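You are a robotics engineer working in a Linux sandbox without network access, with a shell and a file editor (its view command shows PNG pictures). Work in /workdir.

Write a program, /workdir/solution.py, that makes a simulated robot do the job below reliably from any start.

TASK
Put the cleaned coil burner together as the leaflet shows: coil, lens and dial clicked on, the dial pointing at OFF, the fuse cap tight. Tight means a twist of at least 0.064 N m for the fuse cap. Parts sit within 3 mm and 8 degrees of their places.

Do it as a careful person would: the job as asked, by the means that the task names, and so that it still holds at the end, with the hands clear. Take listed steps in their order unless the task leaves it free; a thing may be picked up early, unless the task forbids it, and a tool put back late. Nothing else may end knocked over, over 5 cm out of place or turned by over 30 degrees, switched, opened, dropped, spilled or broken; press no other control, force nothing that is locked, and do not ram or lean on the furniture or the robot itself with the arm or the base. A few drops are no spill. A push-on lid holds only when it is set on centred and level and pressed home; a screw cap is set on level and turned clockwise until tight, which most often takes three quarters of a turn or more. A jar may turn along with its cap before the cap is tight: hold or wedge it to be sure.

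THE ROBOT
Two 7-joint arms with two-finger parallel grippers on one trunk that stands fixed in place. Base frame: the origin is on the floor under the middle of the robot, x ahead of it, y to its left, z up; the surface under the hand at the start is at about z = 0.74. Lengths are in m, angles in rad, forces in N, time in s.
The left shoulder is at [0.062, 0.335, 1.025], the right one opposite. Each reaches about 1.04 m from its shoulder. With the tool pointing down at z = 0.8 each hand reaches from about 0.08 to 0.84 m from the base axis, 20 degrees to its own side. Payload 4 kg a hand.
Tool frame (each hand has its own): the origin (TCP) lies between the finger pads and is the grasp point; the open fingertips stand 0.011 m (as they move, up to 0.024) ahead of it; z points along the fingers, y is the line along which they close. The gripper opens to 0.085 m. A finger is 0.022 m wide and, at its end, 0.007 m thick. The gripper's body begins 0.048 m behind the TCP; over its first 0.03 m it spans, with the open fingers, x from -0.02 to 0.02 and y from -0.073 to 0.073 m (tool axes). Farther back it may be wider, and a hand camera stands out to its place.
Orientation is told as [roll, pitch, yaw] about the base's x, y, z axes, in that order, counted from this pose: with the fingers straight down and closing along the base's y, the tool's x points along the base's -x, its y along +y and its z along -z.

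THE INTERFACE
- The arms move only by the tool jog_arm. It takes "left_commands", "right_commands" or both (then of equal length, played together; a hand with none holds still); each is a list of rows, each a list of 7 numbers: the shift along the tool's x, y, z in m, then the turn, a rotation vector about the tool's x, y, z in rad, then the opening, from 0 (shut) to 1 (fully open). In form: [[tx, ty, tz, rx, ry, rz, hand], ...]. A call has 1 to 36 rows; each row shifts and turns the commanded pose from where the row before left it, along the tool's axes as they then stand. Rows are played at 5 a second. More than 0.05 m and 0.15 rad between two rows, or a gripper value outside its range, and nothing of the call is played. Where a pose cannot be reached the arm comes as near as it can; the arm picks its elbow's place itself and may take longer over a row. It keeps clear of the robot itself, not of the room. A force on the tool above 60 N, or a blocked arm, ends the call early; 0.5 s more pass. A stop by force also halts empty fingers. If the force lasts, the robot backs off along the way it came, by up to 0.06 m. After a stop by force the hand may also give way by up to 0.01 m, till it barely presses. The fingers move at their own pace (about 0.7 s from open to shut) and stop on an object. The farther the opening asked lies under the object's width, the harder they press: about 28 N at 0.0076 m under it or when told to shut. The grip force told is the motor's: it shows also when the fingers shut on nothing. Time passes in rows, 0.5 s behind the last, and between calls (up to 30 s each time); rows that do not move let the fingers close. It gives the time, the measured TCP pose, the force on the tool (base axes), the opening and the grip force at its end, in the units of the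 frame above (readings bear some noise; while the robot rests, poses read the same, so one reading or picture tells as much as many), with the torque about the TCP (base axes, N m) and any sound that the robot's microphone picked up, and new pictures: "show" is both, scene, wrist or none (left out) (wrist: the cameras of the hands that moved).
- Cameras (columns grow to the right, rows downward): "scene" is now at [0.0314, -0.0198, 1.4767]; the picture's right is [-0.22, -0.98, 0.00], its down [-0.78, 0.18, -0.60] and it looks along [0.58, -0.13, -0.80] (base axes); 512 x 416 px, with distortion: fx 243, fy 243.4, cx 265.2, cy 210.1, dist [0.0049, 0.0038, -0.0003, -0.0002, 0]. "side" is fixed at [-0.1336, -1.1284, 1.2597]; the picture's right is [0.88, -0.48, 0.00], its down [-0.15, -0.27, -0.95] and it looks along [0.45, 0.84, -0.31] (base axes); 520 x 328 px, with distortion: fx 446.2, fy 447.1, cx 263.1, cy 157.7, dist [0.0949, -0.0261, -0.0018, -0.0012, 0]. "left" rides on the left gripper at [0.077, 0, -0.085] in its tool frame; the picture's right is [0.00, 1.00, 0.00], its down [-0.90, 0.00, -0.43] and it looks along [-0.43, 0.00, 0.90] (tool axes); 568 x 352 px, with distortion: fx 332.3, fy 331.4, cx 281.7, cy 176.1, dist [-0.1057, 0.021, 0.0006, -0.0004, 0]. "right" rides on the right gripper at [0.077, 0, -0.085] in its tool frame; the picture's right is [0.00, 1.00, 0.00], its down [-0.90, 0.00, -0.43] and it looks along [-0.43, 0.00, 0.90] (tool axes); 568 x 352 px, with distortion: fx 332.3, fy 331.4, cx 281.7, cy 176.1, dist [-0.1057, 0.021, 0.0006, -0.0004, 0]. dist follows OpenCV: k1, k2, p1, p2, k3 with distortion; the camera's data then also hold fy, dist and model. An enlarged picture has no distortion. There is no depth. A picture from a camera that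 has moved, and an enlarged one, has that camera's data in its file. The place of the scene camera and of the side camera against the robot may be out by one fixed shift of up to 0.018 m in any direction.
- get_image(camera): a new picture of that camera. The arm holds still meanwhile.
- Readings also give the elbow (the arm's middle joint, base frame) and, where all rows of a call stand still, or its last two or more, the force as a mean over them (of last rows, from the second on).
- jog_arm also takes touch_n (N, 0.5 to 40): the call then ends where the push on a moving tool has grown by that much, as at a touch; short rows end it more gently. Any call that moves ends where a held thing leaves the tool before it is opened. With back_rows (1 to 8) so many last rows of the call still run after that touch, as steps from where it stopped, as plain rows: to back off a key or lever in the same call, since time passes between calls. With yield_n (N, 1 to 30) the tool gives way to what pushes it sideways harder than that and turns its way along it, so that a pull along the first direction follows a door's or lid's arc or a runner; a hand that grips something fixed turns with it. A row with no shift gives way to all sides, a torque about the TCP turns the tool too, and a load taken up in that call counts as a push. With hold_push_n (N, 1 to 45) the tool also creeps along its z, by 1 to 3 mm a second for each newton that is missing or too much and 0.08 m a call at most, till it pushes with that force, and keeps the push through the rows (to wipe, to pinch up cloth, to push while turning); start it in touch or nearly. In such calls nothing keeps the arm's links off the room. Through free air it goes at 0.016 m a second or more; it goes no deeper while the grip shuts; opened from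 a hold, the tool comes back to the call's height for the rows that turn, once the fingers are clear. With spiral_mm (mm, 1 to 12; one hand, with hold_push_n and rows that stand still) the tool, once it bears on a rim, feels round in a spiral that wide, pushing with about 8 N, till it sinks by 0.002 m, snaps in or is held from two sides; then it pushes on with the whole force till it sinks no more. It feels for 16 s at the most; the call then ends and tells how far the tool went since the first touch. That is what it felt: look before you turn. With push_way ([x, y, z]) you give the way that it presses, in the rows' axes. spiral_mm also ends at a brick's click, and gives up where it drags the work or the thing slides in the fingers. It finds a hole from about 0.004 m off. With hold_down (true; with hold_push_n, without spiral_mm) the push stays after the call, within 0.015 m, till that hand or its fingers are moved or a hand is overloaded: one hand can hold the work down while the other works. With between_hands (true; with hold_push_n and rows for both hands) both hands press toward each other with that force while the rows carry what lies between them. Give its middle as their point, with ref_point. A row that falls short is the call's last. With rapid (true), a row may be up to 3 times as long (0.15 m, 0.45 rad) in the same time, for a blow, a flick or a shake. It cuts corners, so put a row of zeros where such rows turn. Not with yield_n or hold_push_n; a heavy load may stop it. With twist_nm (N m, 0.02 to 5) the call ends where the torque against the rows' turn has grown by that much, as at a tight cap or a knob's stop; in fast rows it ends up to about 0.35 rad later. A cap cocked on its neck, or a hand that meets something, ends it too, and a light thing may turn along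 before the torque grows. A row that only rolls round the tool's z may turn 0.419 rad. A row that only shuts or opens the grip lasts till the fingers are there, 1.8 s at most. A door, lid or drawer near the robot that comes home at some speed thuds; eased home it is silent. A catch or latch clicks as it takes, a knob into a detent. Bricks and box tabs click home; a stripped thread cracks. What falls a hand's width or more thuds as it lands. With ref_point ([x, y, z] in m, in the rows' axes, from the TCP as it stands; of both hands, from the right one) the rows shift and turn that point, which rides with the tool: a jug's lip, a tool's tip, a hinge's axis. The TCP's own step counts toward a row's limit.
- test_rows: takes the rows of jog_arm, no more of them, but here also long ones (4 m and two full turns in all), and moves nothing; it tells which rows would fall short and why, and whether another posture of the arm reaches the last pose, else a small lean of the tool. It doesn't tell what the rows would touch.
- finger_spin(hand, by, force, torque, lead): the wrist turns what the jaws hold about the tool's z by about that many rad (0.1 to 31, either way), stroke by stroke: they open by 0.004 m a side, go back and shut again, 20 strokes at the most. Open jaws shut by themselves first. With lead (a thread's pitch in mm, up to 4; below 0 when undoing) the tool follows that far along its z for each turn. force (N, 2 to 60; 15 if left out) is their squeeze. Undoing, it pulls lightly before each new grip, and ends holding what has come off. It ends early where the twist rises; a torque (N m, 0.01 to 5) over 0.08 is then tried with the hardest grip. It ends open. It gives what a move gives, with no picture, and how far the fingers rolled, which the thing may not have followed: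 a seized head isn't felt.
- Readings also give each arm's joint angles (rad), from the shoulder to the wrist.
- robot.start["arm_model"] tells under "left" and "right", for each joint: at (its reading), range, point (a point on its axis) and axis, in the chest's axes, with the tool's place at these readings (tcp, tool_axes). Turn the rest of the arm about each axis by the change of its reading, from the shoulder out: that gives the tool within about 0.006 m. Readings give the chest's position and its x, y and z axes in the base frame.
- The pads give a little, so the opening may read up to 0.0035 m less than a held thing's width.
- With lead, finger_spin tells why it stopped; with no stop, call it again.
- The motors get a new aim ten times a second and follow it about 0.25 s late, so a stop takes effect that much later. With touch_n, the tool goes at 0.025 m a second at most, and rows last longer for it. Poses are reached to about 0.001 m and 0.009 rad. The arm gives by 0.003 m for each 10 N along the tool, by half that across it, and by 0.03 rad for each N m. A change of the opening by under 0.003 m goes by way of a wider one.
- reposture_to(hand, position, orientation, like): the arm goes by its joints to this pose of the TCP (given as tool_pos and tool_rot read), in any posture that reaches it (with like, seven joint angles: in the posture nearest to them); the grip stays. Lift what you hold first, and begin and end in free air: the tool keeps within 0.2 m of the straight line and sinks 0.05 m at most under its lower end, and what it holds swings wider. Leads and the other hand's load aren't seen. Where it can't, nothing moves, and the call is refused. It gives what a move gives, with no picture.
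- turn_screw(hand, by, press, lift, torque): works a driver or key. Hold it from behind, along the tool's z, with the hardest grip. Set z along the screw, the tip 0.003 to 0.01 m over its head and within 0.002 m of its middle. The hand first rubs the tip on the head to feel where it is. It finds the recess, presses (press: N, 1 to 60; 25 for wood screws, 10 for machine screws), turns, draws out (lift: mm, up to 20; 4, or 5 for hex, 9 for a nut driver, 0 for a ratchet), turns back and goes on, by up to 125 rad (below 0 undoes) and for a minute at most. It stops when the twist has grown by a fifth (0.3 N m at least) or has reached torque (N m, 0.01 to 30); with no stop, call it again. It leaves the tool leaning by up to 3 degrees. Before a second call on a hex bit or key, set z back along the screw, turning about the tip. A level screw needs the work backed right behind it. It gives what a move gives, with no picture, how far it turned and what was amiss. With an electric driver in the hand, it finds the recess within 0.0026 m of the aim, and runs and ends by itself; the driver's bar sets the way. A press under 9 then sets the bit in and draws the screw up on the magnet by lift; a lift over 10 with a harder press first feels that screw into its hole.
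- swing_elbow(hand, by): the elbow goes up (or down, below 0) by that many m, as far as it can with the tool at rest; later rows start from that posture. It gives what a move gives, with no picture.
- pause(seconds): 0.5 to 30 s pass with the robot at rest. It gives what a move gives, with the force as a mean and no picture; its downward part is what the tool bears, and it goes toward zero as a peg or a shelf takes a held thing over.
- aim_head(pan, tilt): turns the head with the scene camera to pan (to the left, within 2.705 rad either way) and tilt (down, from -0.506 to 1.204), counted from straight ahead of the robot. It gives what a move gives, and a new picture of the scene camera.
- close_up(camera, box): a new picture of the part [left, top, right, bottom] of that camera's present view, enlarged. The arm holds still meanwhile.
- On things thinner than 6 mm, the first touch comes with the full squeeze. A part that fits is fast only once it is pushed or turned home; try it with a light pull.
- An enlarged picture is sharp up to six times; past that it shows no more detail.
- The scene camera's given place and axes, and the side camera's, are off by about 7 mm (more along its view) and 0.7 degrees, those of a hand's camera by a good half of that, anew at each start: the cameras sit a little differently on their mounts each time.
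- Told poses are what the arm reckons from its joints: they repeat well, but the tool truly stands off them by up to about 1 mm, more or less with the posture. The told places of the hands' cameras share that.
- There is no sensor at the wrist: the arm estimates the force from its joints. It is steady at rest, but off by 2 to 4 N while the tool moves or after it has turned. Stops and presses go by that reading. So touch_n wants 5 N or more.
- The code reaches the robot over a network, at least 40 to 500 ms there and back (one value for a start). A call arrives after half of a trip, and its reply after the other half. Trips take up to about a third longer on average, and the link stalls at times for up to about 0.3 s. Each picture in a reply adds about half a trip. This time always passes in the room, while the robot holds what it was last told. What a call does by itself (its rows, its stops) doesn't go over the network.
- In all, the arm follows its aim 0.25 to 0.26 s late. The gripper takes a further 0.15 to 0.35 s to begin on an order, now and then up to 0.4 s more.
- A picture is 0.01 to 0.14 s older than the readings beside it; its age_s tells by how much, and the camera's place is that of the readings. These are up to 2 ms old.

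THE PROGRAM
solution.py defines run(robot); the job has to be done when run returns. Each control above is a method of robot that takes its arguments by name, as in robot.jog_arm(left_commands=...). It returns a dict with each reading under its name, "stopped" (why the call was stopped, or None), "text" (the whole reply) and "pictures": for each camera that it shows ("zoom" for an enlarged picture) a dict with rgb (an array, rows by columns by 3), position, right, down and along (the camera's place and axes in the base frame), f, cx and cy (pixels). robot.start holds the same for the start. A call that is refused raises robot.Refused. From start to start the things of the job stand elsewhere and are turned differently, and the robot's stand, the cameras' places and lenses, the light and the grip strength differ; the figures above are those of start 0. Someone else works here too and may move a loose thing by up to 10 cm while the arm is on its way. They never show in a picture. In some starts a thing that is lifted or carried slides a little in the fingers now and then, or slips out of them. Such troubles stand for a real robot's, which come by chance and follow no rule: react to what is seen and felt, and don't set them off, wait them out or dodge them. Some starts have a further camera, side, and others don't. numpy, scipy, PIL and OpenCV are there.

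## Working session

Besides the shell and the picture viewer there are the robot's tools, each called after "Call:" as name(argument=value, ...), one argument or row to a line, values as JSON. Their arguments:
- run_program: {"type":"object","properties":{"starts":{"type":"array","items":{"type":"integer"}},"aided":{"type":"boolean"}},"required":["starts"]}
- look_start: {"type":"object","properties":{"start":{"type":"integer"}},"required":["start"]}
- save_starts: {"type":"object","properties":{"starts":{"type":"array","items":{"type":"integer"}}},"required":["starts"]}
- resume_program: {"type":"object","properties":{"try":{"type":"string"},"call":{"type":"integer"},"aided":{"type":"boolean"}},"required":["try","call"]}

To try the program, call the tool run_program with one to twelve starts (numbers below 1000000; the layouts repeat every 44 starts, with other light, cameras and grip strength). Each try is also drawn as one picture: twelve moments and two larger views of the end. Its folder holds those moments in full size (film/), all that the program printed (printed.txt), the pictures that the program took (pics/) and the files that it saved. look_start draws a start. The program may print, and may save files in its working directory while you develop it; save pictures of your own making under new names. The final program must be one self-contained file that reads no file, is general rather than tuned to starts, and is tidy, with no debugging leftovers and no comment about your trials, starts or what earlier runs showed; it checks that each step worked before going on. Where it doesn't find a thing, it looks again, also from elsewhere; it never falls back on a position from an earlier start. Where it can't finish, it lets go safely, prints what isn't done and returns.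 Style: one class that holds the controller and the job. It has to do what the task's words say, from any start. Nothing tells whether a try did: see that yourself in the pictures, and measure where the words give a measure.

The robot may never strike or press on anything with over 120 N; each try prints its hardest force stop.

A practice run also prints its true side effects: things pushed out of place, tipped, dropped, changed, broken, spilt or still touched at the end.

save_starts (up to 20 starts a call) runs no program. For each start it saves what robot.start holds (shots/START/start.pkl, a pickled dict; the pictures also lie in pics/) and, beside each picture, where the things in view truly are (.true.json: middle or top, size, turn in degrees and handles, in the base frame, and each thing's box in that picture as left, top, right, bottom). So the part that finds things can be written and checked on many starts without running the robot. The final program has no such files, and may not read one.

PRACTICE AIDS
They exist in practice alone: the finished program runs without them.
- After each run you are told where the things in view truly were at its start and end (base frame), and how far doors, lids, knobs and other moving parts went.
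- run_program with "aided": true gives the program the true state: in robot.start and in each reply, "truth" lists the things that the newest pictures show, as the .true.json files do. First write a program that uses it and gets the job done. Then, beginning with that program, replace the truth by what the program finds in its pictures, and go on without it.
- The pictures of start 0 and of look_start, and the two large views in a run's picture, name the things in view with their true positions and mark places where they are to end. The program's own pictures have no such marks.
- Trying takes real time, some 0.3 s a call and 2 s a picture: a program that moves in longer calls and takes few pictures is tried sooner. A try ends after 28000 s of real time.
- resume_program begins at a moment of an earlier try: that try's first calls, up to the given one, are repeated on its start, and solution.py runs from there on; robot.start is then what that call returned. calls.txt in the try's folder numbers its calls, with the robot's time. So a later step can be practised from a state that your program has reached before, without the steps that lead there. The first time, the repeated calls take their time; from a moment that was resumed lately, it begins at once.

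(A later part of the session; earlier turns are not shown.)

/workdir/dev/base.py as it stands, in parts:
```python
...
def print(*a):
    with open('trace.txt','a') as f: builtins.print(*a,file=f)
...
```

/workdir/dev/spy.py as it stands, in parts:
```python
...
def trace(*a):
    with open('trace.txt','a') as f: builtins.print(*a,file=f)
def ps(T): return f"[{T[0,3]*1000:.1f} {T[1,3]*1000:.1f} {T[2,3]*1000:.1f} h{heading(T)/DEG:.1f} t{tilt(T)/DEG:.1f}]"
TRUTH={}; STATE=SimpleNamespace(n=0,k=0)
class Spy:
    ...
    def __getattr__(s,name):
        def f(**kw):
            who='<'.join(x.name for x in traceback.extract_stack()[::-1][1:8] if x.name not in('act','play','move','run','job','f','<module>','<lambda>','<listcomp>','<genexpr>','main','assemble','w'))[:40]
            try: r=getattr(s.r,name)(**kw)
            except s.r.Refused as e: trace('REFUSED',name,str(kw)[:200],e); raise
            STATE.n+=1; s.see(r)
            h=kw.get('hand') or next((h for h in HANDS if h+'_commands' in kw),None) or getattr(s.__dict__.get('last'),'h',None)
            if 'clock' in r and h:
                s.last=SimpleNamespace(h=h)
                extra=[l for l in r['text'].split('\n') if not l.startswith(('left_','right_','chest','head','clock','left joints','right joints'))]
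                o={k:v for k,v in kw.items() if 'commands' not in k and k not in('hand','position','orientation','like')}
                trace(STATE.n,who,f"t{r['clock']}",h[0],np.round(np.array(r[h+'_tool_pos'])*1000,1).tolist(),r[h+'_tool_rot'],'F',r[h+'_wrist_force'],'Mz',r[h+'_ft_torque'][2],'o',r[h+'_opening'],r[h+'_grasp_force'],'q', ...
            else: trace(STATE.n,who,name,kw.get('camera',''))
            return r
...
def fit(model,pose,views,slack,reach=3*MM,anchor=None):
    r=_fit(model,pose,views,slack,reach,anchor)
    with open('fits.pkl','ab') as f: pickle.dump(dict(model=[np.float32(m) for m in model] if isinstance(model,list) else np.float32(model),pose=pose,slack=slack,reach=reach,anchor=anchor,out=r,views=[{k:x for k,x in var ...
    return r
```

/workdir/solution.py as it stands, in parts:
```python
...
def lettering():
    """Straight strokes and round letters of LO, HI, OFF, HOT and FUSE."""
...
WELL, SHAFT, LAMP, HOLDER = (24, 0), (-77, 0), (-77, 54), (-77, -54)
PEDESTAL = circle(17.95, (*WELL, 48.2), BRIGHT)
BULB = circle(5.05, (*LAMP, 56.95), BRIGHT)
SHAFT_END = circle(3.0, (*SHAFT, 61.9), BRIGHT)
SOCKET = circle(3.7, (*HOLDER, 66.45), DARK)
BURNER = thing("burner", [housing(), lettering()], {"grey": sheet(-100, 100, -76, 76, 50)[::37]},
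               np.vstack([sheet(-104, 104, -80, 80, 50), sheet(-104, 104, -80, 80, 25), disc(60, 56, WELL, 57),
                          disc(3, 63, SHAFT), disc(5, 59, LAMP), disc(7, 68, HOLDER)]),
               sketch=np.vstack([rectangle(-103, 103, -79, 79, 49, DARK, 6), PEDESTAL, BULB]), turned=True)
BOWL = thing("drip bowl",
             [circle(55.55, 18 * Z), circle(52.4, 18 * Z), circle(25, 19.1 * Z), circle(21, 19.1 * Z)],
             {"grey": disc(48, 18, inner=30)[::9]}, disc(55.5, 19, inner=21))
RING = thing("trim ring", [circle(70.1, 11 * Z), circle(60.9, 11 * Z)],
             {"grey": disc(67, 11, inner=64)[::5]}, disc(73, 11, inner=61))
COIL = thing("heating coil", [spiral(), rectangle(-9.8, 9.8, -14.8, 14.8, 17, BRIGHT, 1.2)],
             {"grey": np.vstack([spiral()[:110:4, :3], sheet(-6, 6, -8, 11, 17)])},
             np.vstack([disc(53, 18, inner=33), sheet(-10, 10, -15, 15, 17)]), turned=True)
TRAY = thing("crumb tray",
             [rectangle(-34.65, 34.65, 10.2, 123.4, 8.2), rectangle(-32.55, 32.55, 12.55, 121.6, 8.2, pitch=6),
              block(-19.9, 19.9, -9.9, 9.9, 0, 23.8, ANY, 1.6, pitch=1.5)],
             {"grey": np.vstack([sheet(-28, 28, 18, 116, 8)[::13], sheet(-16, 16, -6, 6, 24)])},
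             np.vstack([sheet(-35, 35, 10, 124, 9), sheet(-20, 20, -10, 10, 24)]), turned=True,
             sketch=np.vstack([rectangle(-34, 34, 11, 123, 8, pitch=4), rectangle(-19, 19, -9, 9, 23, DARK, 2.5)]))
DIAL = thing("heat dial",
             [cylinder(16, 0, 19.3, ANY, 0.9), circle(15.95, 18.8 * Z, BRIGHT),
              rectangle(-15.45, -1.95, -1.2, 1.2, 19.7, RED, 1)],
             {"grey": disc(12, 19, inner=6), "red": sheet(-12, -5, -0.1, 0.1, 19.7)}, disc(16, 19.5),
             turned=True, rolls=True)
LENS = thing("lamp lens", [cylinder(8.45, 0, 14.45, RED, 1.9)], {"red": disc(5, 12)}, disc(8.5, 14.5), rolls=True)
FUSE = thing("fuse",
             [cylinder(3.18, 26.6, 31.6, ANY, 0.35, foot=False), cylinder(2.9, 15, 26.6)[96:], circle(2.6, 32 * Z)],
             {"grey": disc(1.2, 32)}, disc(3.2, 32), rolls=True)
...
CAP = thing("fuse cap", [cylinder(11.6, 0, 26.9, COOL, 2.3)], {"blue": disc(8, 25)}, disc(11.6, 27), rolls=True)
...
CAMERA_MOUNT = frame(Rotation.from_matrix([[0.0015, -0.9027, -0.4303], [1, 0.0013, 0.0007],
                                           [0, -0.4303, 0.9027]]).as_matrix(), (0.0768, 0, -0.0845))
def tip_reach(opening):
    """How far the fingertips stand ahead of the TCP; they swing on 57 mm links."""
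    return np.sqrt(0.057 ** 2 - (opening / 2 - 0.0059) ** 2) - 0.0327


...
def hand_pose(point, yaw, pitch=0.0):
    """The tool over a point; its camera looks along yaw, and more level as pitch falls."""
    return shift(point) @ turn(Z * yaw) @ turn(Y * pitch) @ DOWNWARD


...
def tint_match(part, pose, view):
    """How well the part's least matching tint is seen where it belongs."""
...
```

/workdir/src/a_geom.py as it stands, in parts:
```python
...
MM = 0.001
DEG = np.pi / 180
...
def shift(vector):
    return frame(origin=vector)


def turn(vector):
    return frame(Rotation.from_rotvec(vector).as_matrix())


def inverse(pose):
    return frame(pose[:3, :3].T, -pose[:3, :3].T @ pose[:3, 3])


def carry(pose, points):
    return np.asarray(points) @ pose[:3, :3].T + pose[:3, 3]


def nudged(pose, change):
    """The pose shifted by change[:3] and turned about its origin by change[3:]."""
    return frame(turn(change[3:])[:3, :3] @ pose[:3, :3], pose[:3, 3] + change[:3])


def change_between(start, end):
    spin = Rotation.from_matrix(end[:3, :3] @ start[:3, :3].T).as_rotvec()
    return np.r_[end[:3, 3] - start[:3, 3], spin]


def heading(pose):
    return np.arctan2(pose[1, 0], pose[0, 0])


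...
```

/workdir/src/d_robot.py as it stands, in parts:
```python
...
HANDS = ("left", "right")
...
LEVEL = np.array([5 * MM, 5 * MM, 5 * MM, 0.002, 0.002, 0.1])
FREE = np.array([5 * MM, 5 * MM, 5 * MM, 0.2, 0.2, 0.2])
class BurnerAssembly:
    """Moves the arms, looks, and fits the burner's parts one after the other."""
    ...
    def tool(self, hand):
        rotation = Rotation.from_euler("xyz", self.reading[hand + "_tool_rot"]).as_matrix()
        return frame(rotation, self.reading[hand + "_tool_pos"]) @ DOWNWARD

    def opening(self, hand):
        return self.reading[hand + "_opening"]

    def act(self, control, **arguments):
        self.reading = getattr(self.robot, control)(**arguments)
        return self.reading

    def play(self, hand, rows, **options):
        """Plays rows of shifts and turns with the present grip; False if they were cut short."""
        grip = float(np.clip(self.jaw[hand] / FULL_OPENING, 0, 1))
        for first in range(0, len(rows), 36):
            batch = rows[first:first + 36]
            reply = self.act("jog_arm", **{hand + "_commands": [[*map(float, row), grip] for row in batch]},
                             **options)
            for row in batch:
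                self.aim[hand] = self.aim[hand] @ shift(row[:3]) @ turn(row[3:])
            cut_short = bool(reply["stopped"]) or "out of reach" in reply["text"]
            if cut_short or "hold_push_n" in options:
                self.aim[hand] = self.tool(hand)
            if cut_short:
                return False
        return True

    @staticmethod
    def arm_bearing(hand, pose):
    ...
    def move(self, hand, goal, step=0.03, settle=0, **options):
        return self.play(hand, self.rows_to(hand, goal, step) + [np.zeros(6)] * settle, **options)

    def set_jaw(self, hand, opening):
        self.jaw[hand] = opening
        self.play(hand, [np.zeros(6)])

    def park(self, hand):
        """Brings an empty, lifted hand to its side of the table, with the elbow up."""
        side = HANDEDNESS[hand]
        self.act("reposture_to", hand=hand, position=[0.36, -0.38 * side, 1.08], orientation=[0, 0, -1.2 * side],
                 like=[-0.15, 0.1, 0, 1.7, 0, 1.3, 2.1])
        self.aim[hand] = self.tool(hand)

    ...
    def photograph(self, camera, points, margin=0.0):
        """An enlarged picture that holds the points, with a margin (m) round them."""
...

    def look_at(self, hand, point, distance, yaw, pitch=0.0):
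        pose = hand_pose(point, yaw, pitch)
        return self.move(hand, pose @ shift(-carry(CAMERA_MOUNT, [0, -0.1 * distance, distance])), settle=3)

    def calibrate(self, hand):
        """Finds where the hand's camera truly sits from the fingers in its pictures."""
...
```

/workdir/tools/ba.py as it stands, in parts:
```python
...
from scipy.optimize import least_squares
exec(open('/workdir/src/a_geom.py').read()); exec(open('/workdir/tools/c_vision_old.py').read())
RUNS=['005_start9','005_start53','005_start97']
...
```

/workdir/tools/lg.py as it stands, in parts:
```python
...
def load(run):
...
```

```bash
cd /workdir && ls runs/006_start9 runs/006_start9/film shots/0 shots/0/pics && grep -v "close_up" runs/006_start9/trace.txt | cut -c1-220 | sed -n 1,50p; python3 -c "
import json;print(json.dumps(json.load(open('shots/0/pics/000_scene.true.json')))[:2500])"
```

```text
runs/006_start9:
calls.txt
film
film.png
fits.pkl
pics
printed.txt
solution.py
trace.txt
views

runs/006_start9/film:
00_0s.png
01_18s.png
02_36s.png
03_54s.png
04_77s.png
05_94s.png
06_106s.png
07_126s.png
08_151s.png
09_181s.png
10_212s.png
11_247s.png

shots/0:
pics
start.pkl

shots/0/pics:
000_left.json
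000_left.png
000_left.true.json
000_right.json
000_right.png
000_right.true.json
000_scene.json
000_scene.png
000_scene.true.json
000_side.json
000_side.png
000_side.true.json
1 park<_run_code<_run_module_as_main t2.2 l [360.2, 380.4, 1080.3] [0.0, -0.003, 1.199] F [0.9, 0.9, -1.4] Mz -0.1 o 0.0852 0.0 q [-0.1, 1.8, 1.4, 2.1]   
2 set_jaw<calibrate<_run_code t4.0 l [360.1, 380.3, 1080.2] [0.0, -0.004, 1.197] F [1.0, 1.0, -0.9] Mz -0.11 o 0.0304 0.0 q [-0.1, 1.8, 1.4, 2.1]   
4 set_jaw<calibrate<_run_code t5.8 l [360.1, 380.4, 1080.2] [0.0, -0.004, 1.197] F [1.1, 0.9, -1.2] Mz -0.09 o 0.0852 0.0 q [-0.1, 1.8, 1.4, 2.1]   
cal 0.8702010344713926 [-0.9909  2.9691 -0.1193 -5.5785 -5.8691 -1.1026]
7 park<_run_code<_run_module_as_main t9.4 r [360.1, -380.2, 1080.6] [0.0, 0.0, -1.204] F [0.2, 0.6, 3.2] Mz 0.1 o 0.0852 0.1 q [-0.1, 1.8, 1.4, 2.1]   
8 set_jaw<calibrate<_run_code t11.2 r [360.4, -380.1, 1080.6] [-0.002, 0.0, -1.202] F [1.0, -0.2, 2.9] Mz 0.05 o 0.0304 0.0 q [-0.1, 1.8, 1.4, 2.1]   
10 set_jaw<calibrate<_run_code t13.0 r [360.4, -380.0, 1080.6] [-0.002, 0.0, -1.202] F [0.0, 0.7, 2.6] Mz 0.07 o 0.0852 0.0 q [-0.1, 1.8, 1.4, 2.1]   
cal 0.9891709065673375 [-1.1607  0.2727 11.0954 -0.9859 -2.8313  9.1526]
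13 look_at<burner t18.0 l [477.0, -10.3, 971.4] [0.0, 0.003, 1.199] F [-0.5, 0.9, -1.5] Mz -0.19 o 0.0852 0.1 q [-0.3, 1.3, 1.3, 1.1]   
burner [502.4 4.5 749.9 h0.0 t0.0] 0.827302313853647
16 pick<_run_code t21.4 l [356.1, 202.8, 868.7] [0.002, 0.002, 1.567] F [0.3, 1.3, -2.4] Mz -0.07 o 0.062 0.1 q [-0.2, 2.2, 0.7, 1.1]   
drip bowl [356.2 204.5 750.3 h-0.0 t0.0] 0.9794446134567261 0.9975318908691406
      TRUTH drip bowl [0.386, 0.201, 0.759] -90.0 0 [0.75, 0.769]
18 pick<_run_code t22.9 l [356.4, 203.6, 803.0] [0.002, 0.0, 1.569] F [0.9, 0.3, 0.2] Mz 0.02 o 0.062 0.0 q [-0.2, 2.2, 0.4, 1.0]   
19 pick<_run_code t24.7 l [356.2, 203.6, 778.2] [0.002, 0.0, 1.567] F [-1.9, 0.6, -0.7] Mz -0.07 o 0.062 0.1 q [-0.1, 2.3, 0.3, 1.0] {'touch_n': 8}  
      TRUTH drip bowl [0.393, 0.204, 0.76] -87.0 0 [0.75, 0.769]
20 set_jaw<pick<_run_code t26.8 l [356.3, 203.5, 778.7] [-0.002, 0.002, 1.567] F [-2.0, 0.2, -1.2] Mz -0.14 o 0.0368 38.2 q [-0.1, 2.3, 0.3, 1.0]   
      TRUTH drip bowl [0.393, 0.204, 0.851] -87.0 0 [0.842, 0.861]
21 up<pick t28.4 l [356.3, 203.7, 870.6] [0.0, 0.002, 1.567] F [-0.6, -0.4, -2.4] Mz -0.4 o 0.0368 38.5 q [-0.2, 2.2, 0.7, 1.1]   
22 pick<_run_code<_run_module_as_main t29.6 l [356.3, 203.6, 870.1] [0.0, 0.002, 1.567] F [-1.0, 0.3, -3.0] Mz -0.27 o 0.0368 38.1 q [-0.2, 2.2, 0.7, 1.1]   
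  inhand [  0.0812  -1.2023  -1.0679  34.8386 -21.5252   0.1341] 0.18134983987489006
      TRUTH drip bowl [0.563, 0.002, 0.844] -87.0 0 [0.834, 0.854]
24 place<_run_code t32.2 l [526.3, 2.8, 863.2] [-0.003, 0.009, 1.567] F [-1.7, 0.7, -2.0] Mz -0.07 o 0.0368 37.8 q [-0.2, 1.3, 1.1, 0.9]   
      TRUTH drip bowl [0.564, 0.003, 0.823] -87.0 0 [0.813, 0.833]
25 place<_run_code t34.0 l [527.2, 2.7, 841.7] [-0.005, 0.01, 1.567] F [-0.6, 0.5, -1.0] Mz -0.19 o 0.0368 38.1 q [-0.2, 1.3, 1.0, 0.9]   
  err [ 0.6622 -0.7702  0.3628 -7.5936 -2.7501 -0.0911]
      TRUTH drip bowl [0.564, 0.002, 0.818] -87.0 0 [0.808, 0.828]
27 place<_run_code t36.1 l [527.2, 2.6, 836.7] [-0.005, 0.009, 1.567] F [-0.3, 0.1, 0.3] Mz 0.01 o 0.0368 37.8 q [-0.2, 1.3, 1.0, 0.9] {'touch_n': 7} stopped in row 6 (left hand): the force on the tool changed by as much
  part at [24.7 -1.1 58.4 h-0.0 t0.4]
      TRUTH drip bowl [0.563, 0.002, 0.816] -87.0 2 [0.805, 0.828]
29 set_jaw<place<_run_code t37.5 l [527.2, 2.6, 836.6] [-0.005, 0.009, 1.567] F [-0.1, 0.6, -0.5] Mz 0.01 o 0.0449 0.0 q [-0.2, 1.3, 1.0, 0.9]   
30 up<place t39.0 l [527.9, 2.4, 900.2] [-0.001, 0.004, 1.569] F [0.0, 0.7, -0.1] Mz 0.06 o 0.0449 0.1 q [-0.2, 1.2, 1.2, 0.9]   
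  END [0.563, 0.002, 0.816] [0.805, 0.828] 2 -87.0
32 pick<_run_code t42.8 l [521.4, 271.2, 866.8] [-0.007, 0.0, 3.14] F [0.5, 1.2, -3.0] Mz -0.04 o 0.0237 0.1 q [0.2, 1.7, 0.9, -0.0]   
trim ring [520.9 204.1 750.1 h-0.0 t0.0] 0.9955156950672646 1.0
34 pick<_run_code t44.3 l [520.4, 271.7, 802.7] [-0.007, -0.002, 3.14] F [-0.8, 1.3, -1.4] Mz 0.05 o 0.0237 0.0 q [0.2, 1.8, 0.7, 0.0]   
35 pick<_run_code t45.9 l [520.8, 271.9, 777.2] [-0.005, -0.002, 3.14] F [-0.1, 0.8, -1.1] Mz 0.02 o 0.0237 0.1 q [0.2, 1.8, 0.6, 0.0] {'touch_n': 8}  
36 set_jaw<pick<_run_code t47.3 l [520.8, 271.9, 777.3] [-0.007, -0.002, 3.14] F [-1.1, -0.2, -1.5] Mz -0.07 o 0.0127 39.3 q [0.2, 1.8, 0.6, 0.0]   
      TRUTH trim ring [0.521, 0.205, 0.849] -90.0 0 [0.843, 0.855]
37 up<pick t48.9 l [521.0, 271.2, 870.6] [-0.009, -0.002, 3.14] F [1.0, 0.4, -3.0] Mz -0.1 o 0.0127 39.2 q [0.2, 1.7, 0.9, 0.0]   
38 pick<_run_code<_run_module_as_main t50.1 l [520.9, 271.6, 870.3] [-0.007, -0.002, 3.14] F [0.7, 0.9, -2.9] Mz -0.02 o 0.0127 38.6 q [0.2, 1.7, 0.9, 0.0]   
  inhand [-0.3564 -1.4268 -0.0794 -1.1903 -0.9935  0.0092] 0.8482758620689655
      TRUTH trim ring [0.527, 0.007, 0.84] -90.0 0 [0.834, 0.846]
40 place<_run_code t52.3 l [526.8, 73.0, 862.0] [-0.011, -0.002, 3.14] F [0.6, 0.9, -2.5] Mz -0.05 o 0.0127 38.6 q [0.2, 1.5, 1.0, -0.4]   
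      TRUTH trim ring [0.527, 0.006, 0.825] -90.0 13 [0.799, 0.85]
41 place<_run_code t54.1 l [527.3, 72.3, 841.9] [-0.005, 0.005, 3.142] F [-2.4, 2.1, 5.0] Mz 0.16 o 0.0127 38.7 q [0.2, 1.5, 0.9, -0.4]   
  err [ 1.0161  0.062   3.7876 -2.137  -6.7523  1.8883]
      TRUTH trim ring [0.524, 0.008, 0.829] -92.0 19 [0.791, 0.868]
43 place<_run_code t56.2 l [526.2, 73.4, 836.4] [-0.004, 0.002, 3.14] F [2.2, -1.3, 0.9] Mz -0.27 o 0.0137 38.8 q [0.2, 1.5, 0.9, -0.4] {'touch_n': 7} stopped in row 7 (left hand): the force on the tool changed by as muc
  part at [24.0 1.1 59.5 h-0.0 t0.3]
{"time_s": 0.0, "things": [{"name": "drip bowl", "centre": [0.347, 0.138, 0.759], "size": [0.111, 0.111, 0.019], "yaw": 119.0, "tilt": 0, "foot_top_z": [0.75, 0.769], "box": [170, 258, 207, 295]}, {"name": "trim ring", "centre": [0.521, 0.104, 0.755], "size": [0.146, 0.146, 0.011], "yaw": -90.0, "tilt": 0, "foot_top_z": [0.75, 0.761], "box": [177, 210, 220, 247]}, {"name": "crumb tray", "centre": [0.372, -0.36, 0.762], "size": [0.134, 0.07, 0.024], "yaw": -6.0, "tilt": 0, "foot_top_z": [0.75, 0.774], "box": [327, 221, 359, 261]}, {"name": "heating coil", "centre": [0.554, -0.272, 0.76], "size": [0.11, 0.105, 0.019], "yaw": -54.0, "tilt": 0, "foot_top_z": [0.75, 0.769], "box": [287, 191, 315, 213]}, {"name": "heat dial", "centre": [0.333, -0.096, 0.76], "size": [0.032, 0.032, 0.02], "yaw": -35.0, "tilt": 0, "foot_top_z": [0.75, 0.77], "box": [261, 260, 272, 272]}, {"name": "lamp lens", "centre": [0.347, 0.022, 0.757], "size": [0.017, 0.017, 0.015], "yaw": -14.0, "tilt": 0, "foot_top_z": [0.75, 0.765], "box": [225, 266, 231, 273]}, {"name": "fuse cap", "centre": [0.364, -0.192, 0.763], "size": [0.023, 0.023, 0.027], "yaw": -70.0, "tilt": 0, "foot_top_z": [0.75, 0.777], "box": [290, 246, 297, 256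]}, {"name": "sesame tin", "centre": [0.556, -0.46, 0.759], "size": [0.045, 0.045, 0.038], "yaw": -82.0, "tilt": 0, "foot_top_z": [0.74, 0.778], "box": [340, 186, 355, 201]}, {"name": "starch packet", "centre": [0.471, -0.503, 0.758], "size": [0.075, 0.045, 0.036], "yaw": -85.0, "tilt": 0, "foot_top_z": [0.74, 0.776], "box": [354, 200, 382, 220]}, {"name": "ginger tin", "centre": [0.561, -0.54, 0.76], "size": [0.043, 0.043, 0.04], "yaw": -102.0, "tilt": 0, "foot_top_z": [0.74, 0.78], "box": [359, 182, 374, 197]}, {"name": "mirin flask", "centre": [0.391, -0.505, 0.756], "size": [0.108, 0.033, 0.033], "yaw": -94.0, "tilt": 0, "foot_top_z": [0.74, 0.773], "box": [361, 221, 390, 236]}, {"name": "coil burner", "centre": [0.502, -0.096, 0.784], "size": [0.16, 0.208, 0.068], "yaw": -90.0, "tilt": 0, "foot_top_z": [0.75, 0.818], "box": [229, 189, 287, 252]}, {"name": "tamari flask", "centre": [0.316, -0.505, 0.756], "size": [0.108, 0.033, 0.033], "yaw": -87.0, "tilt": 0, "foot_top_z": [0.74, 0.773], "box": [371, 240, 400, 257]}, {"name": "bamboo board", "centre": [0.451, -0.096, 0.752], "size": [0.62, 0.33, 0.024], "yaw": -90.0, "tilt": 0, "foot_top_z": [0.74, 0.764], "box": [164, 187, 364, 304]}, {"name": "brown carton left top flap", "centre": [0.496, -0.675, 0.748], "hand
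```

View /workdir/start0/pics/000_scene.png

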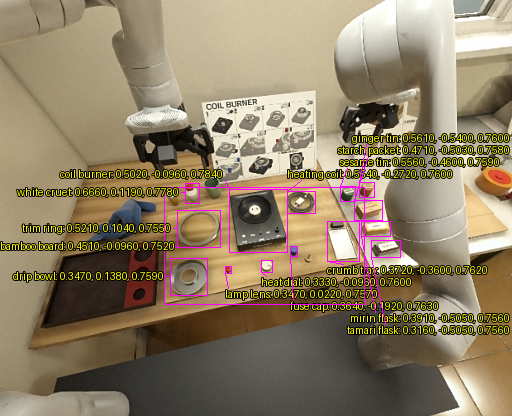

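```bash
cd /workdir && grep -h "stopped\|hold_push\|REFUSED" runs/006_start9/trace.txt | sed 's/.*q \[[^]]*\]//' | sed 's/row [0-9]*/row N/' | sort | uniq -c | sort -rn | cut -c1-700 | head -20; sed -n 1,5p runs/006_start9/calls.txt; cat runs/006_start9/printed.txt | cut -c1-400 | head
```

```text
      3  {'hold_push_n': 30}  
      3  {'hold_push_n': 20}  
      3  {'hold_push_n': 12}  
      2  {'touch_n': 8} stopped in row N (right hand): the force on the tool changed by as much as was asked; the commanded pose now lies on the row's line, as far along as the tool got ["stopped in row 6 (right hand): the force on the tool changed by as much as was asked; the commanded pose now lies on the row's line, as far along as the tool got"]
      1  {'touch_n': 8} stopped in row N (right hand): the force on the tool changed by as much as was asked; the commanded pose now lies on the row's line, as far along as the tool got ["stopped in row 3 (right hand): the force on the tool changed by as much as was asked; the commanded pose now lies on the row's line, as far along as the tool got"]
      1  {'touch_n': 7} stopped in row N (right hand): the force on the tool changed by as much as was asked; the commanded pose now lies on the row's line, as far along as the tool got ['heard: snap', "stopped in row 10 (right hand): the force on the tool changed by as much as was asked; the commanded pose now lies on the row's line, as far along as the tool got"]
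      1  {'touch_n': 7} stopped in row N (right hand): the force on the tool changed by as much as was asked; the commanded pose now lies on the row's line, as far along as the tool got ["stopped in row 5 (right hand): the force on the tool changed by as much as was asked; the commanded pose now lies on the row's line, as far along as the tool got"]
      1  {'touch_n': 7} stopped in row N (right hand): the force on the tool changed by as much as was asked; the commanded pose now lies on the row's line, as far along as the tool got ["stopped in row 14 (right hand): the force on the tool changed by as much as was asked; the commanded pose now lies on the row's line, as far along as the tool got"]
      1  {'touch_n': 7} stopped in row N (right hand): the force on the tool changed by as much as was asked; the commanded pose now lies on the row's line, as far along as the tool got ["stopped in row 13 (right hand): the force on the tool changed by as much as was asked; the commanded pose now lies on the row's line, as far along as the tool got"]
      1  {'touch_n': 7} stopped in row N (left hand): the force on the tool changed by as much as was asked; the commanded pose now lies on the row's line, as far along as the tool got ["stopped in row 7 (left hand): the force on the tool changed by as much as was asked; the commanded pose now lies on the row's line, as far along as the tool got"]
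      1  {'touch_n': 7} stopped in row N (left hand): the force on the tool changed by as much as was asked; the commanded pose now lies on the row's line, as far along as the tool got ["stopped in row 6 (left hand): the force on the tool changed by as much as was asked; the commanded pose now lies on the row's line, as far along as the tool got"]
1 2.2 s reposture_to
2 4.0 s jog_arm
3 4.1 s close_up
4 5.8 s jog_arm
5 5.9 s close_up
```

```bash
cd /workdir && grep -v "close_up" runs/006_start9/trace.txt | cut -c1-170 | awk '/heat dial/{f=1} f' | sed -n '14,42p'
```

```text
89 show<_run_code t130.9 l [360.1, 358.0, 1070.7] [-0.007, -0.08, 1.512] F [2.4, 0.7, 1.5] Mz -0.09 o 0.0212 0.0 q [0.0, 1.8, 1.3, 1.6]   ['left hand out of reach, approa
91 show<_run_code t132.3 l [360.0, 380.6, 1080.5] [0.0, 0.009, 1.197] F [1.2, -1.5, -0.6] Mz -0.21 o 0.0212 0.1 q [0.1, 1.8, 1.4, 2.1]   
      TRUTH heat dial [0.301, 0.029, 0.936] -117.0 1 [0.926, 0.947]
92 show<_run_code t135.7 r [300.3, 29.6, 949.9] [-0.005, 0.006, -0.463] F [-0.3, 0.5, 1.1] Mz -0.12 o 0.032 38.6 q [-0.4, 1.7, 1.1, 1.6]   
      TRUTH heat dial [0.3, 0.029, 0.856] -117.0 0 [0.846, 0.866]
93 show<_run_code t137.0 r [299.8, 28.7, 869.6] [-0.003, 0.01, -0.464] F [-0.2, 0.5, 0.3] Mz -0.02 o 0.032 39.0 q [-0.3, 1.8, 0.8, 1.5]   
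      TRUTH heat dial [0.425, 0.003, 0.844] -90.0 0 [0.834, 0.854]
94 place<_run_code t138.7 r [424.3, 3.1, 857.0] [-0.002, 0.009, 0.007] F [1.2, 1.3, -0.6] Mz -0.07 o 0.032 39.4 q [-0.4, 1.6, 0.9, 2.1]   
      TRUTH heat dial [0.424, 0.003, 0.825] -90.0 0 [0.815, 0.835]
95 place<_run_code t140.2 r [423.8, 2.5, 838.5] [-0.001, 0.009, 0.005] F [-1.4, 1.3, 0.6] Mz 0.0 o 0.032 38.4 q [-0.4, 1.6, 0.9, 2.1]   
  err [-0.8346  0.3433 -0.6312 -2.5136  4.1027  1.225 ]
      TRUTH heat dial [0.425, 0.004, 0.811] -90.0 0 [0.801, 0.821]
97 place<_run_code t143.2 r [424.7, 3.7, 824.0] [0.004, 0.005, 0.005] F [4.0, 2.6, 0.0] Mz 0.1 o 0.032 38.7 q [-0.4, 1.6, 0.9, 2.1] {'touch_n': 7} stopped in row 10 (righ
  part at [-76.9 1.6 50.9 h0.1 t0.1]
98 place<_run_code<_run_module_as_main t145.8 r [424.6, 3.7, 824.0] [0.002, 0.003, 0.005] F [2.9, -1.3, 11.6] Mz 0.03 o 0.032 38.5 q [-0.4, 1.6, 0.9, 2.1] {'hold_push_n':
  part at [-77.0 1.6 50.9 h0.1 t0.1]
99 place<_run_code<_run_module_as_main t148.4 r [424.6, 3.7, 824.0] [0.004, 0.002, 0.003] F [1.1, -3.3, 19.2] Mz 0.0 o 0.032 39.0 q [-0.4, 1.6, 0.8, 2.1] {'hold_push_n': 
  part at [-77.0 1.6 50.9 h-0.0 t0.2]
100 place<_run_code<_run_module_as_main t151.1 r [424.6, 3.8, 823.6] [0.004, -0.003, 0.007] F [-1.6, -4.3, 28.5] Mz 0.11 o 0.032 38.7 q [-0.4, 1.6, 0.8, 2.1] {'hold_push_
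  part at [-76.9 1.7 50.5 h0.2 t0.5]
102 set_jaw<place<_run_code t153.6 r [424.6, 3.6, 823.6] [0.004, -0.003, 0.007] F [3.1, -2.0, -1.6] Mz 0.14 o 0.04 0.2 q [-0.4, 1.6, 0.8, 2.1]   
103 up<place t155.0 r [425.2, 3.1, 884.2] [0.003, 0.007, 0.005] F [1.0, -0.4, -1.1] Mz -0.16 o 0.04 0.0 q [-0.5, 1.6, 1.0, 2.2]   
  END [0.425, 0.004, 0.811] [0.801, 0.821] 0 -90.0
105 pick<_run_code t157.4 r [406.9, 118.4, 850.9] [-0.007, 0.01, -0.3] F [1.4, -1.2, -1.3] Mz 0.05 o 0.0289 0.0 q [-0.4, 1.3, 1.1, 1.7]   
lamp lens [407.6 120.1 750.2 h0.3 t0.0] 1.0 1.0
107 pick<_run_code t158.8 r [406.9, 118.8, 786.5] [-0.008, 0.01, -0.3] F [1.6, -1.3, 0.7] Mz -0.05 o 0.0289 0.0 q [-0.3, 1.4, 0.9, 1.7]   
108 pick<_run_code t160.1 r [407.4, 119.5, 781.7] [-0.008, 0.009, -0.3] F [0.3, 0.0, -1.2] Mz -0.11 o 0.0289 0.0 q [-0.3, 1.4, 0.9, 1.7] {'touch_n': 8} stopped in row 3 (
      TRUTH lamp lens [0.407, 0.118, 0.758] -92.0 1 [0.75, 0.765]
109 set_jaw<pick<_run_code t161.5 r [407.5, 118.4, 782.0] [-0.008, 0.009, -0.3] F [1.4, 0.7, -0.9] Mz -0.06 o 0.0164 38.9 q [-0.3, 1.4, 0.9, 1.7]   
```

```bash
cd /workdir && python3 - <<'E'
s=open('src/d_robot.py').read()
old=s[s.index("            for row in batch:\n"):s.index("        return True\n\n    @staticmethod")]
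new='''            way = [self.aim[hand]]
            for row in batch:
                way += [way[-1] @ shift(row[:3] * t) @ turn(row[3:] * t) for t in np.linspace(0.1, 1, 10)]
            self.aim[hand] = way[-1]
            cut_short = bool(reply["stopped"]) or "out of reach" in reply["text"]
            if "on the row's line" in reply["text"]:
                self.aim[hand] = min(way, key=lambda pose: distance(pose, self.tool(hand)))
            elif cut_short:
                self.aim[hand] = self.tool(hand)
            elif "hold_push_n" in options:
                self.aim[hand] = way[-1] @ shift(Z * (inverse(way[-1]) @ self.tool(hand))[2, 3])
            if cut_short:
                return False
'''
s=s.replace(old,new)
s=s.replace('''    def set_jaw(''','''    def align(self, hand, goal, tolerance=0.3 * MM):
        """Corrects the command until the measured pose is at the goal."""
        for _ in range(4):
            error = change_between(self.tool(hand), goal)
            if np.linalg.norm(error * [1, 1, 0.5, 0.04, 0.04, 0.02]) < tolerance:
                break
            self.move(hand, nudged(self.aim[hand], error), settle=3)

    def set_jaw(''')
s=s.replace("def look_at(self, hand, point, distance, yaw","def look_at(self, hand, point, away, yaw").replace("[0, -0.1 * distance, distance]","[0, -0.1 * away, away]")
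open('src/d_robot.py','w').write(s)
s=open('src/a_geom.py').read()
s=s.replace('''def heading(pose):''','''def distance(start, end):
    """How far two poses lie apart; a turn counts with a lever of 0.1 m."""
    return np.linalg.norm(change_between(start, end) * [1, 1, 1, 0.1, 0.1, 0.1])


def heading(pose):''')
open('src/a_geom.py','w').write(s)
s=open('dev/spy.py').read()
s=s.replace("'main','assemble','w')","'main','assemble','w','_run_code','_run_module_as_main')")
s=s.replace("""r['stopped'] or '',extra or '')""","""str(extra or r['stopped'] or '').replace("the force on the tool changed by as much as was asked; the commanded pose now lies on the row's line, as far along as the tool got",'TOUCH'))""")
open('dev/spy.py','w').write(s)
E
cat > dev/e5.py <<'E'
def tpose(part):
    t=TRUTH[{'burner':'coil burner'}.get(part.name,part.name)]; T=turn(Z*(t['yaw']+90)*DEG*part.turned); return shift([*t['centre'][:2],t['foot_top_z'][0]])@T@shift(-part.middle*[1,1,0]*(part is TRAY))
def run(robot):
    a=BurnerAssembly(Spy(robot)); B={}
    for h in HANDS:
        a.park(h); trace('cal',a.calibrate(h),change_between(CAMERA_MOUNT,a.mount[h])*1000)
    full=np.vstack([BURNER.model,PEDESTAL,BULB,SHAFT_END,SOCKET])
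    def burner(h,yaw):
        T=tpose(BURNER); a.look_at(h,carry(T,[-.02,0,.05]),.27,yaw)
        v=[a.photograph(h,carry(T,BURNER.model[:,:3]),.01),a.photograph(h,carry(T,lettering()[:,:3]),.01)]
        B[h],s=fit(full,T,v,LEVEL,2*MM); trace('burner',ps(B[h]),s)
    def up(h,z):
        T=a.aim[h].copy(); T[2,3]=z; a.move(h,T,.02)
    def pick(h,part,at,tip,width,gy,gap=.012):
        T=tpose(part); G=hand_pose([at[0]*MM,at[1]*MM,tip*MM+tip_reach(width*MM)],gy)
        a.jaw[h]=width*MM+gap; a.move(h,shift(Z*.09)@T@G,settle=3)
        v=a.photograph(h,carry(T,part.body),.008); T,s=fit(part.model,T,[v],LEVEL); trace(part.name,ps(T),s,tint_match(part,T,v))
        a.move(h,shift(Z*.025)@T@G); a.move(h,T@G,.005,settle=2,touch_n=12); a.align(h,T@G,.5*MM); a.photograph(h,carry(T,part.body),.008)
        a.set_jaw(h,0); I=inverse(a.tool(h))@T; up(h,.87); a.play(h,[np.zeros(6)]*3)
        v=a.photograph(h,carry(a.tool(h)@I,part.body),.006); T2,s=fit(part.model,v.tool@I,[v],FREE*.3,2*MM); I2=inverse(v.tool)@T2
        trace('  inhand',change_between(I,I2)*1000,s); return inverse(G)
    def rel(h,I): trace('  part at',ps(inverse(B[h])@a.tool(h)@I))
    def done(h,I,part):
        a.photograph(h,carry(a.tool(h)@I,part.body),.02)
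        a.set_jaw(h,a.opening(h)+.006); up(h,.90); a.photograph(h,carry(B[h],BURNER.body),0)
        t=TRUTH[part.name]; trace('  END',t['centre'],t['foot_top_z'],t['tilt'],t['yaw'])
    def place(h,I,part,xy,z0,z1,force=0,end=True):
        G=lambda z:B[h]@shift(np.array([*xy,z])*MM)@inverse(I)
        a.move(h,G(85)); a.move(h,G(z0+3),.01,settle=3); a.align(h,G(z0+3)); trace('  err',change_between(G(z0+3),a.tool(h))*1000)
        a.photograph(h,carry(a.tool(h)@I,part.body),.02)
        a.move(h,shift(Z*(z1-z0-3)*MM)@a.aim[h],.002,touch_n=11); rel(h,I)
        if force:
            for f in force: a.play(h,[np.zeros(6)]*10,hold_push_n=f); rel(h,I)
        if end: done(h,I,part)
    h='left'; burner(h,1.2)
    I=pick(h,BOWL,(0,0),7,50,1.57); place(h,I,BOWL,WELL,60,20)
    I=pick(h,RING,(0,67),4,12,3.14); place(h,I,RING,WELL,58,46)
    up(h,1.0); a.park(h)
    h='right'; burner(h,-1.2)
    I=pick(h,COIL,(0,0),5,20,-1.57); place(h,I,COIL,WELL,60,44,(12,20))
    I=pick(h,TRAY,(0,-3),9,40,1.57)
    G=lambda y,z:B[h]@shift(np.array([24,y,z])*MM)@inverse(I)
    a.move(h,G(-213,85)); a.move(h,G(-213,13.5),.01,settle=3); a.align(h,G(-213,13.5))
    v=a.photograph(h,carry(a.tool(h)@I,TRAY.body),.03); a.photograph(h,carry(B[h],[.024,-.08,.018]),.045)
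    for y in (-195,-180,-150,-120,-100,-84):
        ok=a.move(h,G(y,13.5),.004,touch_n=11); rel(h,I); a.photograph(h,carry(B[h],[.024,-.08,.018]),.06)
    done(h,I,TRAY)
    I=pick(h,DIAL,(0,0),5,32,3.14); place(h,I,DIAL,SHAFT,63,47,(15,))
    I=pick(h,LENS,(0,0),3,17,-.3); place(h,I,LENS,LAMP,59,47,(15,))
    I=pick(h,FUSE,(0,0),22,6.3,-.3); place(h,I,FUSE,HOLDER,68,44)
    I=pick(h,CAP,(0,0),12,23,-1.0); place(h,I,CAP,HOLDER,82,55,end=False)
    trace('SPIN')
    for k in range(3):
        r=a.act('finger_spin',hand=h,by=6.0,force=15,torque=.075,lead=2.0); a.aim[h]=a.tool(h); a.jaw[h]=a.opening(h); rel(h,I)
        a.photograph(h,carry(a.tool(h)@I,CAP.body),.02)
        if r['stopped']: break
    done(h,I,CAP)
E
cat src/[abcd]_*.py dev/spy.py dev/e5.py > solution.py
```

```text
(no output)
```

Call:
run_program(
  starts=[0],
  aided=true,
)

```text
start 0: the program ran to its end; ended at 405 s after 221 calls; force stops 0; side effects: none; picture: runs/007_start0/film.png
truly, at the start (base frame, m): drip bowl middle [0.347, 0.138, 0.759], turned 119.0 degrees; trim ring middle [0.521, 0.104, 0.755], turned -90.0 degrees; crumb tray middle [0.372, -0.36, 0.762], turned -6.0 degrees; heating coil middle [0.554, -0.272, 0.76], turned -54.0 degrees; heat dial middle [0.333, -0.096, 0.76], turned -35.0 degrees; lamp lens middle [0.347, 0.022, 0.757], turned -14.0 degrees; fuse cap middle [0.364, -0.192, 0.763], turned -70.0 degrees; sesame tin middle [0.556, -0.46, 0.759], turned -82.0 degrees; starch packet middle [0.471, -0.503, 0.758], turned -85.0 degrees; ginger tin middle [0.561, -0.54, 0.76], turned -102.0 degrees; mirin flask middle [0.391, -0.505, 0.756], turned -94.0 degrees; coil burner middle [0.502, -0.096, 0.784], turned -90.0 degrees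; tamari flask middle [0.316, -0.505, 0.756], turned -87.0 degrees; bamboo board middle [0.451, -0.096, 0.752], turned -90.0 degrees; brown carton left top flap middle [0.496, -0.675, 0.748], turned to 0.0 degrees (shut 90.0, open 0.0); white cruet middle [0.666, 0.119, 0.778], turned -50.0 degrees
truly, at the end (base frame, m): drip bowl middle [0.521, 0.014, 0.787], turned 118.0 degrees; trim ring middle [0.522, 0.015, 0.805], turned -93.0 degrees; fuse middle [0.331, -0.227, 0.766], turned -87.0 degrees; crumb tray middle [0.525, -0.133, 0.762], turned -90.0 degrees; heating coil middle [0.52, 0.014, 0.808], turned -90.0 degrees; heat dial middle [0.425, -0.096, 0.76], turned -90.0 degrees; lamp lens middle [0.435, -0.043, 0.809], turned 68.0 degrees; fuse cap middle [0.36, -0.194, 0.763], turned -72.0 degrees; bamboo board middle [0.451, -0.093, 0.752], turned -90.0 degrees; coil burner middle [0.498, 0.016, 0.784], turned -90.0 degrees; dinner tray middle [0.394, 0.384, 0.749], turned -90.0 degrees; green teacup middle [0.674, 0.039, 0.773], turned -90.0 degrees; sesame tin middle [0.556, -0.46, 0.759], turned -82.0 degrees; mirin flask middle [0.391, -0.505, 0.756], turned -94.0 degrees; white cruet middle [0.666, 0.119, 0.778], turned -50.0 degrees; starch packet middle [0.471, -0.503, 0.758], turned -85.0 degrees
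truly, parts that move: brown carton left top flap turns from 90 (shut) to 0 (open) degrees: 0 at the start, 0 to 0 on the way, 0 at the end; brown carton left wall turns from 90 (shut) to 0 (open) degrees: 2 at the start, 2 to 2 on the way, 2 at the end; brown carton left bottom flap turns from 90 (shut) to 0 (open) degrees: 0 at the start, 0 to 0 on the way, 0 at the end
```

```bash
cd /workdir; grep -v "close_up" runs/007_start0/trace.txt | grep -n "part at\|END\|err\|inhand\|heard\|stopped\|^[a-z]\|SPIN\|coil burner" | sed 's/ q \[[^]]*\]//' | cut -c1-230 | sed -n 1,75p
```

```text
4:cal 0.9735576923076923 [-0.7441  1.8329  1.1013 -1.6847 -0.5487  3.436 ]
8:cal 0.990186775772317 [ 2.0104 -0.0869  3.9016  0.1199 -4.4458 -4.3192]
10:burner [501.8 -95.8 750.2 h-0.1 t0.0] 0.8615471629710212
12:drip bowl [346.8 138.1 750.3 h0.0 t0.0] 0.9863146438965431 1.0
22:  inhand [ 0.3184 -0.1458  0.2613  1.2424 -1.1933  0.012 ] 0.9550158218711826
29:  err [-0.0905 -0.0069 -0.2434  1.3367 -0.0939 -1.2526]
31:32 place t69.9 l [525.8, -96.4, 806.6] [-0.002, -0.002, 1.569] F [-1.0, 1.1, 1.8] Mz 0.02 o 0.0498 27.0 {'touch_n': 11} ["stopped in row 22 (left hand): TOUCH"]
32:  part at [24.1 -0.5 28.4 h0.0 t0.1]
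35:  END [0.526, -0.096, 0.787] [0.778, 0.797] 0 119.0
37:trim ring [520.2 103.5 750.0 h0.0 t0.0] 0.892530502734986 1.0
48:  inhand [-0.2319 -0.3048  1.8105  5.0679  1.1795 -0.0001] 0.8571428571428571
55:  err [-0.1075 -0.1079 -0.0831  1.3471  2.9052 -0.2546]
57:54 place t107.4 l [526.4, -29.2, 830.0] [0.0, -0.003, 3.138] F [-0.2, 2.8, 2.1] Mz 0.0 o 0.0129 28.0 {'touch_n': 11} ["stopped in row 8 (left hand): TOUCH"]
58:  part at [24.4 -0.3 51.5 h-0.0 t0.2]
61:  END [0.527, -0.095, 0.805] [0.8, 0.811] 0 -92.0
65:burner [501.4 -95.3 750.2 h-0.1 t0.1] 0.8969184998189056
67:heating coil [555.1 -269.0 750.7 h35.7 t0.0] 0.96 1.0
74:  inhand [-0.0978 -0.2574  0.1463 -1.7839  2.6781 19.5496] 0.759656652360515
83:  err [ 0.0697  0.3282  0.6571  2.2746 -3.1724 -3.5891]
85:80 place t158.9 r [525.8, -95.2, 827.7] [0.004, 0.002, -1.574] F [2.4, -0.3, 1.3] Mz 0.13 o 0.0201 27.8 {'touch_n': 11} ['heard: snap', "stopped in row 10 (right hand): TOUCH"]
86:  part at [24.5 0.2 48.4 h-0.1 t0.2]
88:  part at [24.5 0.2 48.4 h-0.1 t0.2]
90:  part at [24.6 0.2 48.4 h-0.1 t0.4]
93:  END [0.524, -0.097, 0.808] [0.798, 0.817] 0 -90.0
95:crumb tray [428.8 -364.9 749.8 h84.2 t0.0] 0.776 1.0
105:  inhand [ -0.2468   0.1004   0.1421  -8.2372  34.1688 -11.1381] 0.7261275868370848
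121:      TRUTH coil burner [0.502, -0.093, 0.784] -90.0 0 [0.75, 0.818]
123:  part at [24.7 -200.3 3.8 h-0.1 t0.4]
128:      TRUTH coil burner [0.502, -0.078, 0.784] -90.0 0 [0.75, 0.818]
130:  part at [24.2 -185.8 3.4 h-0.2 t0.5]
135:      TRUTH coil burner [0.501, -0.049, 0.784] -90.0 0 [0.75, 0.818]
137:  part at [24.4 -155.9 3.6 h-0.2 t0.5]
142:      TRUTH coil burner [0.5, -0.019, 0.784] -90.0 0 [0.75, 0.818]
144:  part at [24.3 -126.1 3.2 h-0.1 t0.4]
149:      TRUTH coil burner [0.5, 0.0, 0.784] -90.0 0 [0.75, 0.818]
151:  part at [24.4 -106.9 3.5 h-0.0 t0.5]
156:      TRUTH coil burner [0.5, 0.015, 0.784] -90.0 0 [0.75, 0.818]
158:  part at [24.4 -91.5 2.9 h-0.0 t0.5]
162:  END [0.525, -0.132, 0.762] [0.75, 0.774] 0 -90.0
164:heat dial [332.4 -92.0 751.2 h54.9 t0.0] 0.8581560283687943 0.9555555582046509
175:  inhand [-0.1293  0.0554  0.3859 -1.6391 -4.9829 -0.7368] 0.7326676071958339
185:  err [ 0.6712 -0.2162  0.8958  9.2979  3.8008  0.4033]
188:  part at [-76.9 0.2 47.2 h0.0 t0.6]
191:  part at [-76.6 0.8 5.6 h0.1 t1.6]
193:      TRUTH coil burner [0.5, 0.017, 0.784] -90.0 0 [0.75, 0.818]
197:  END [0.425, -0.096, 0.76] [0.75, 0.77] 0 -90.0
199:lamp lens [346.5 26.0 750.4 h0.3 t0.0] 1.0 1.0
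208:  inhand [-0.3679 -0.0857 -0.1551 -9.374   5.7613 -0.0415] 0.6677646421995319
219:      TRUTH coil burner [0.498, 0.016, 0.784] -90.0 0 [0.75, 0.818]
221:  err [-0.4634  1.3854  0.2686  1.0018 -3.58   -1.5816]
222:167 place t311.3 r [424.5, -39.4, 839.4] [0.005, -0.005, -0.304] F [-1.4, 0.0, 2.4] Mz 0.07 o 0.0167 27.8 {'touch_n': 11} ["stopped in row 4 (right hand): TOUCH"]
223:  part at [-76.8 55.8 62.1 h-0.1 t0.4]
225:  part at [-75.3 55.5 61.1 h-0.1 t0.6]
229:  END [0.435, -0.043, 0.809] [0.798, 0.819] 90 68.0
231:fuse [330.8 -227.1 750.6 h0.0 t0.0] 0.8875 1.0
233:176 pick t327.0 r [341.2, -217.9, 806.7] [0.038, -0.017, -0.304] F [-1.0, -1.6, 0.3] Mz -0.04 o 0.0186 0.1 {'touch_n': 12} ["stopped in row 3 (right hand): TOUCH"]
245:  inhand [-0.0939  0.5426 -0.0568 -0.4026  4.4875  0.2373] 0.8695652173913043
252:  err [-0.1794 -0.223  -0.0551  1.8389  2.4449 -1.5871]
254:  part at [-76.7 -53.6 44.1 h-0.1 t0.3]
257:  END [0.331, -0.227, 0.766] [0.75, 0.782] 0 -87.0
259:fuse cap [363.6 -188.3 750.6 h0.4 t0.0] 1.0 1.0
261:201 pick t371.9 r [373.8, -178.8, 800.8] [0.046, 0.01, -0.997] F [0.1, 0.5, 3.8] Mz 0.05 o 0.0353 0.5 {'touch_n': 12} ["stopped in row 6 (right hand): TOUCH"]
267:205 up<pick t378.5 r [363.1, -188.3, 800.8] [-0.002, -0.002, -0.989] F [3.3, 1.1, 5.8] Mz -0.15 o 0.0 18.3  ['stopped in row 3 (right hand): the held thing left the tool; the commanded pose is now the measured one']
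269:  inhand [ 0.7087 -0.3681  0.2785  1.5483 -3.0447  0.2513] 0.16322128042098014
270:208 place t382.3 r [376.3, -179.1, 815.2] [0.007, -0.004, -0.988] F [2.7, 1.9, 0.8] Mz -0.22 o 0.0 22.2  ['stopped in row 3 (right hand): the held thing left the tool; the commanded pose is now the measured one']
276:  err [-0.3762  0.776   0.4543 -2.0012 -3.0081  4.4171]
278:  part at [-77.0 -54.1 54.9 h0.3 t0.2]
279:SPIN
280:216  t400.1 r [424.3, -149.0, 841.3] [0.002, -0.004, -0.998] F [0.4, 1.8, -0.2] Mz 0.23 o 0.0 22.4 {'by': 6.0, 'force': 15, 'torque': 0.075, 'lead': 2.0} ['fingers rolled: 0.0', 'strokes: 0', 'stopped: the jaws are shut, and h
281:  part at [-76.8 -54.0 55.2 h0.3 t0.2]
284:  END [0.36, -0.194, 0.763] [0.75, 0.777] 0 -72.0
```

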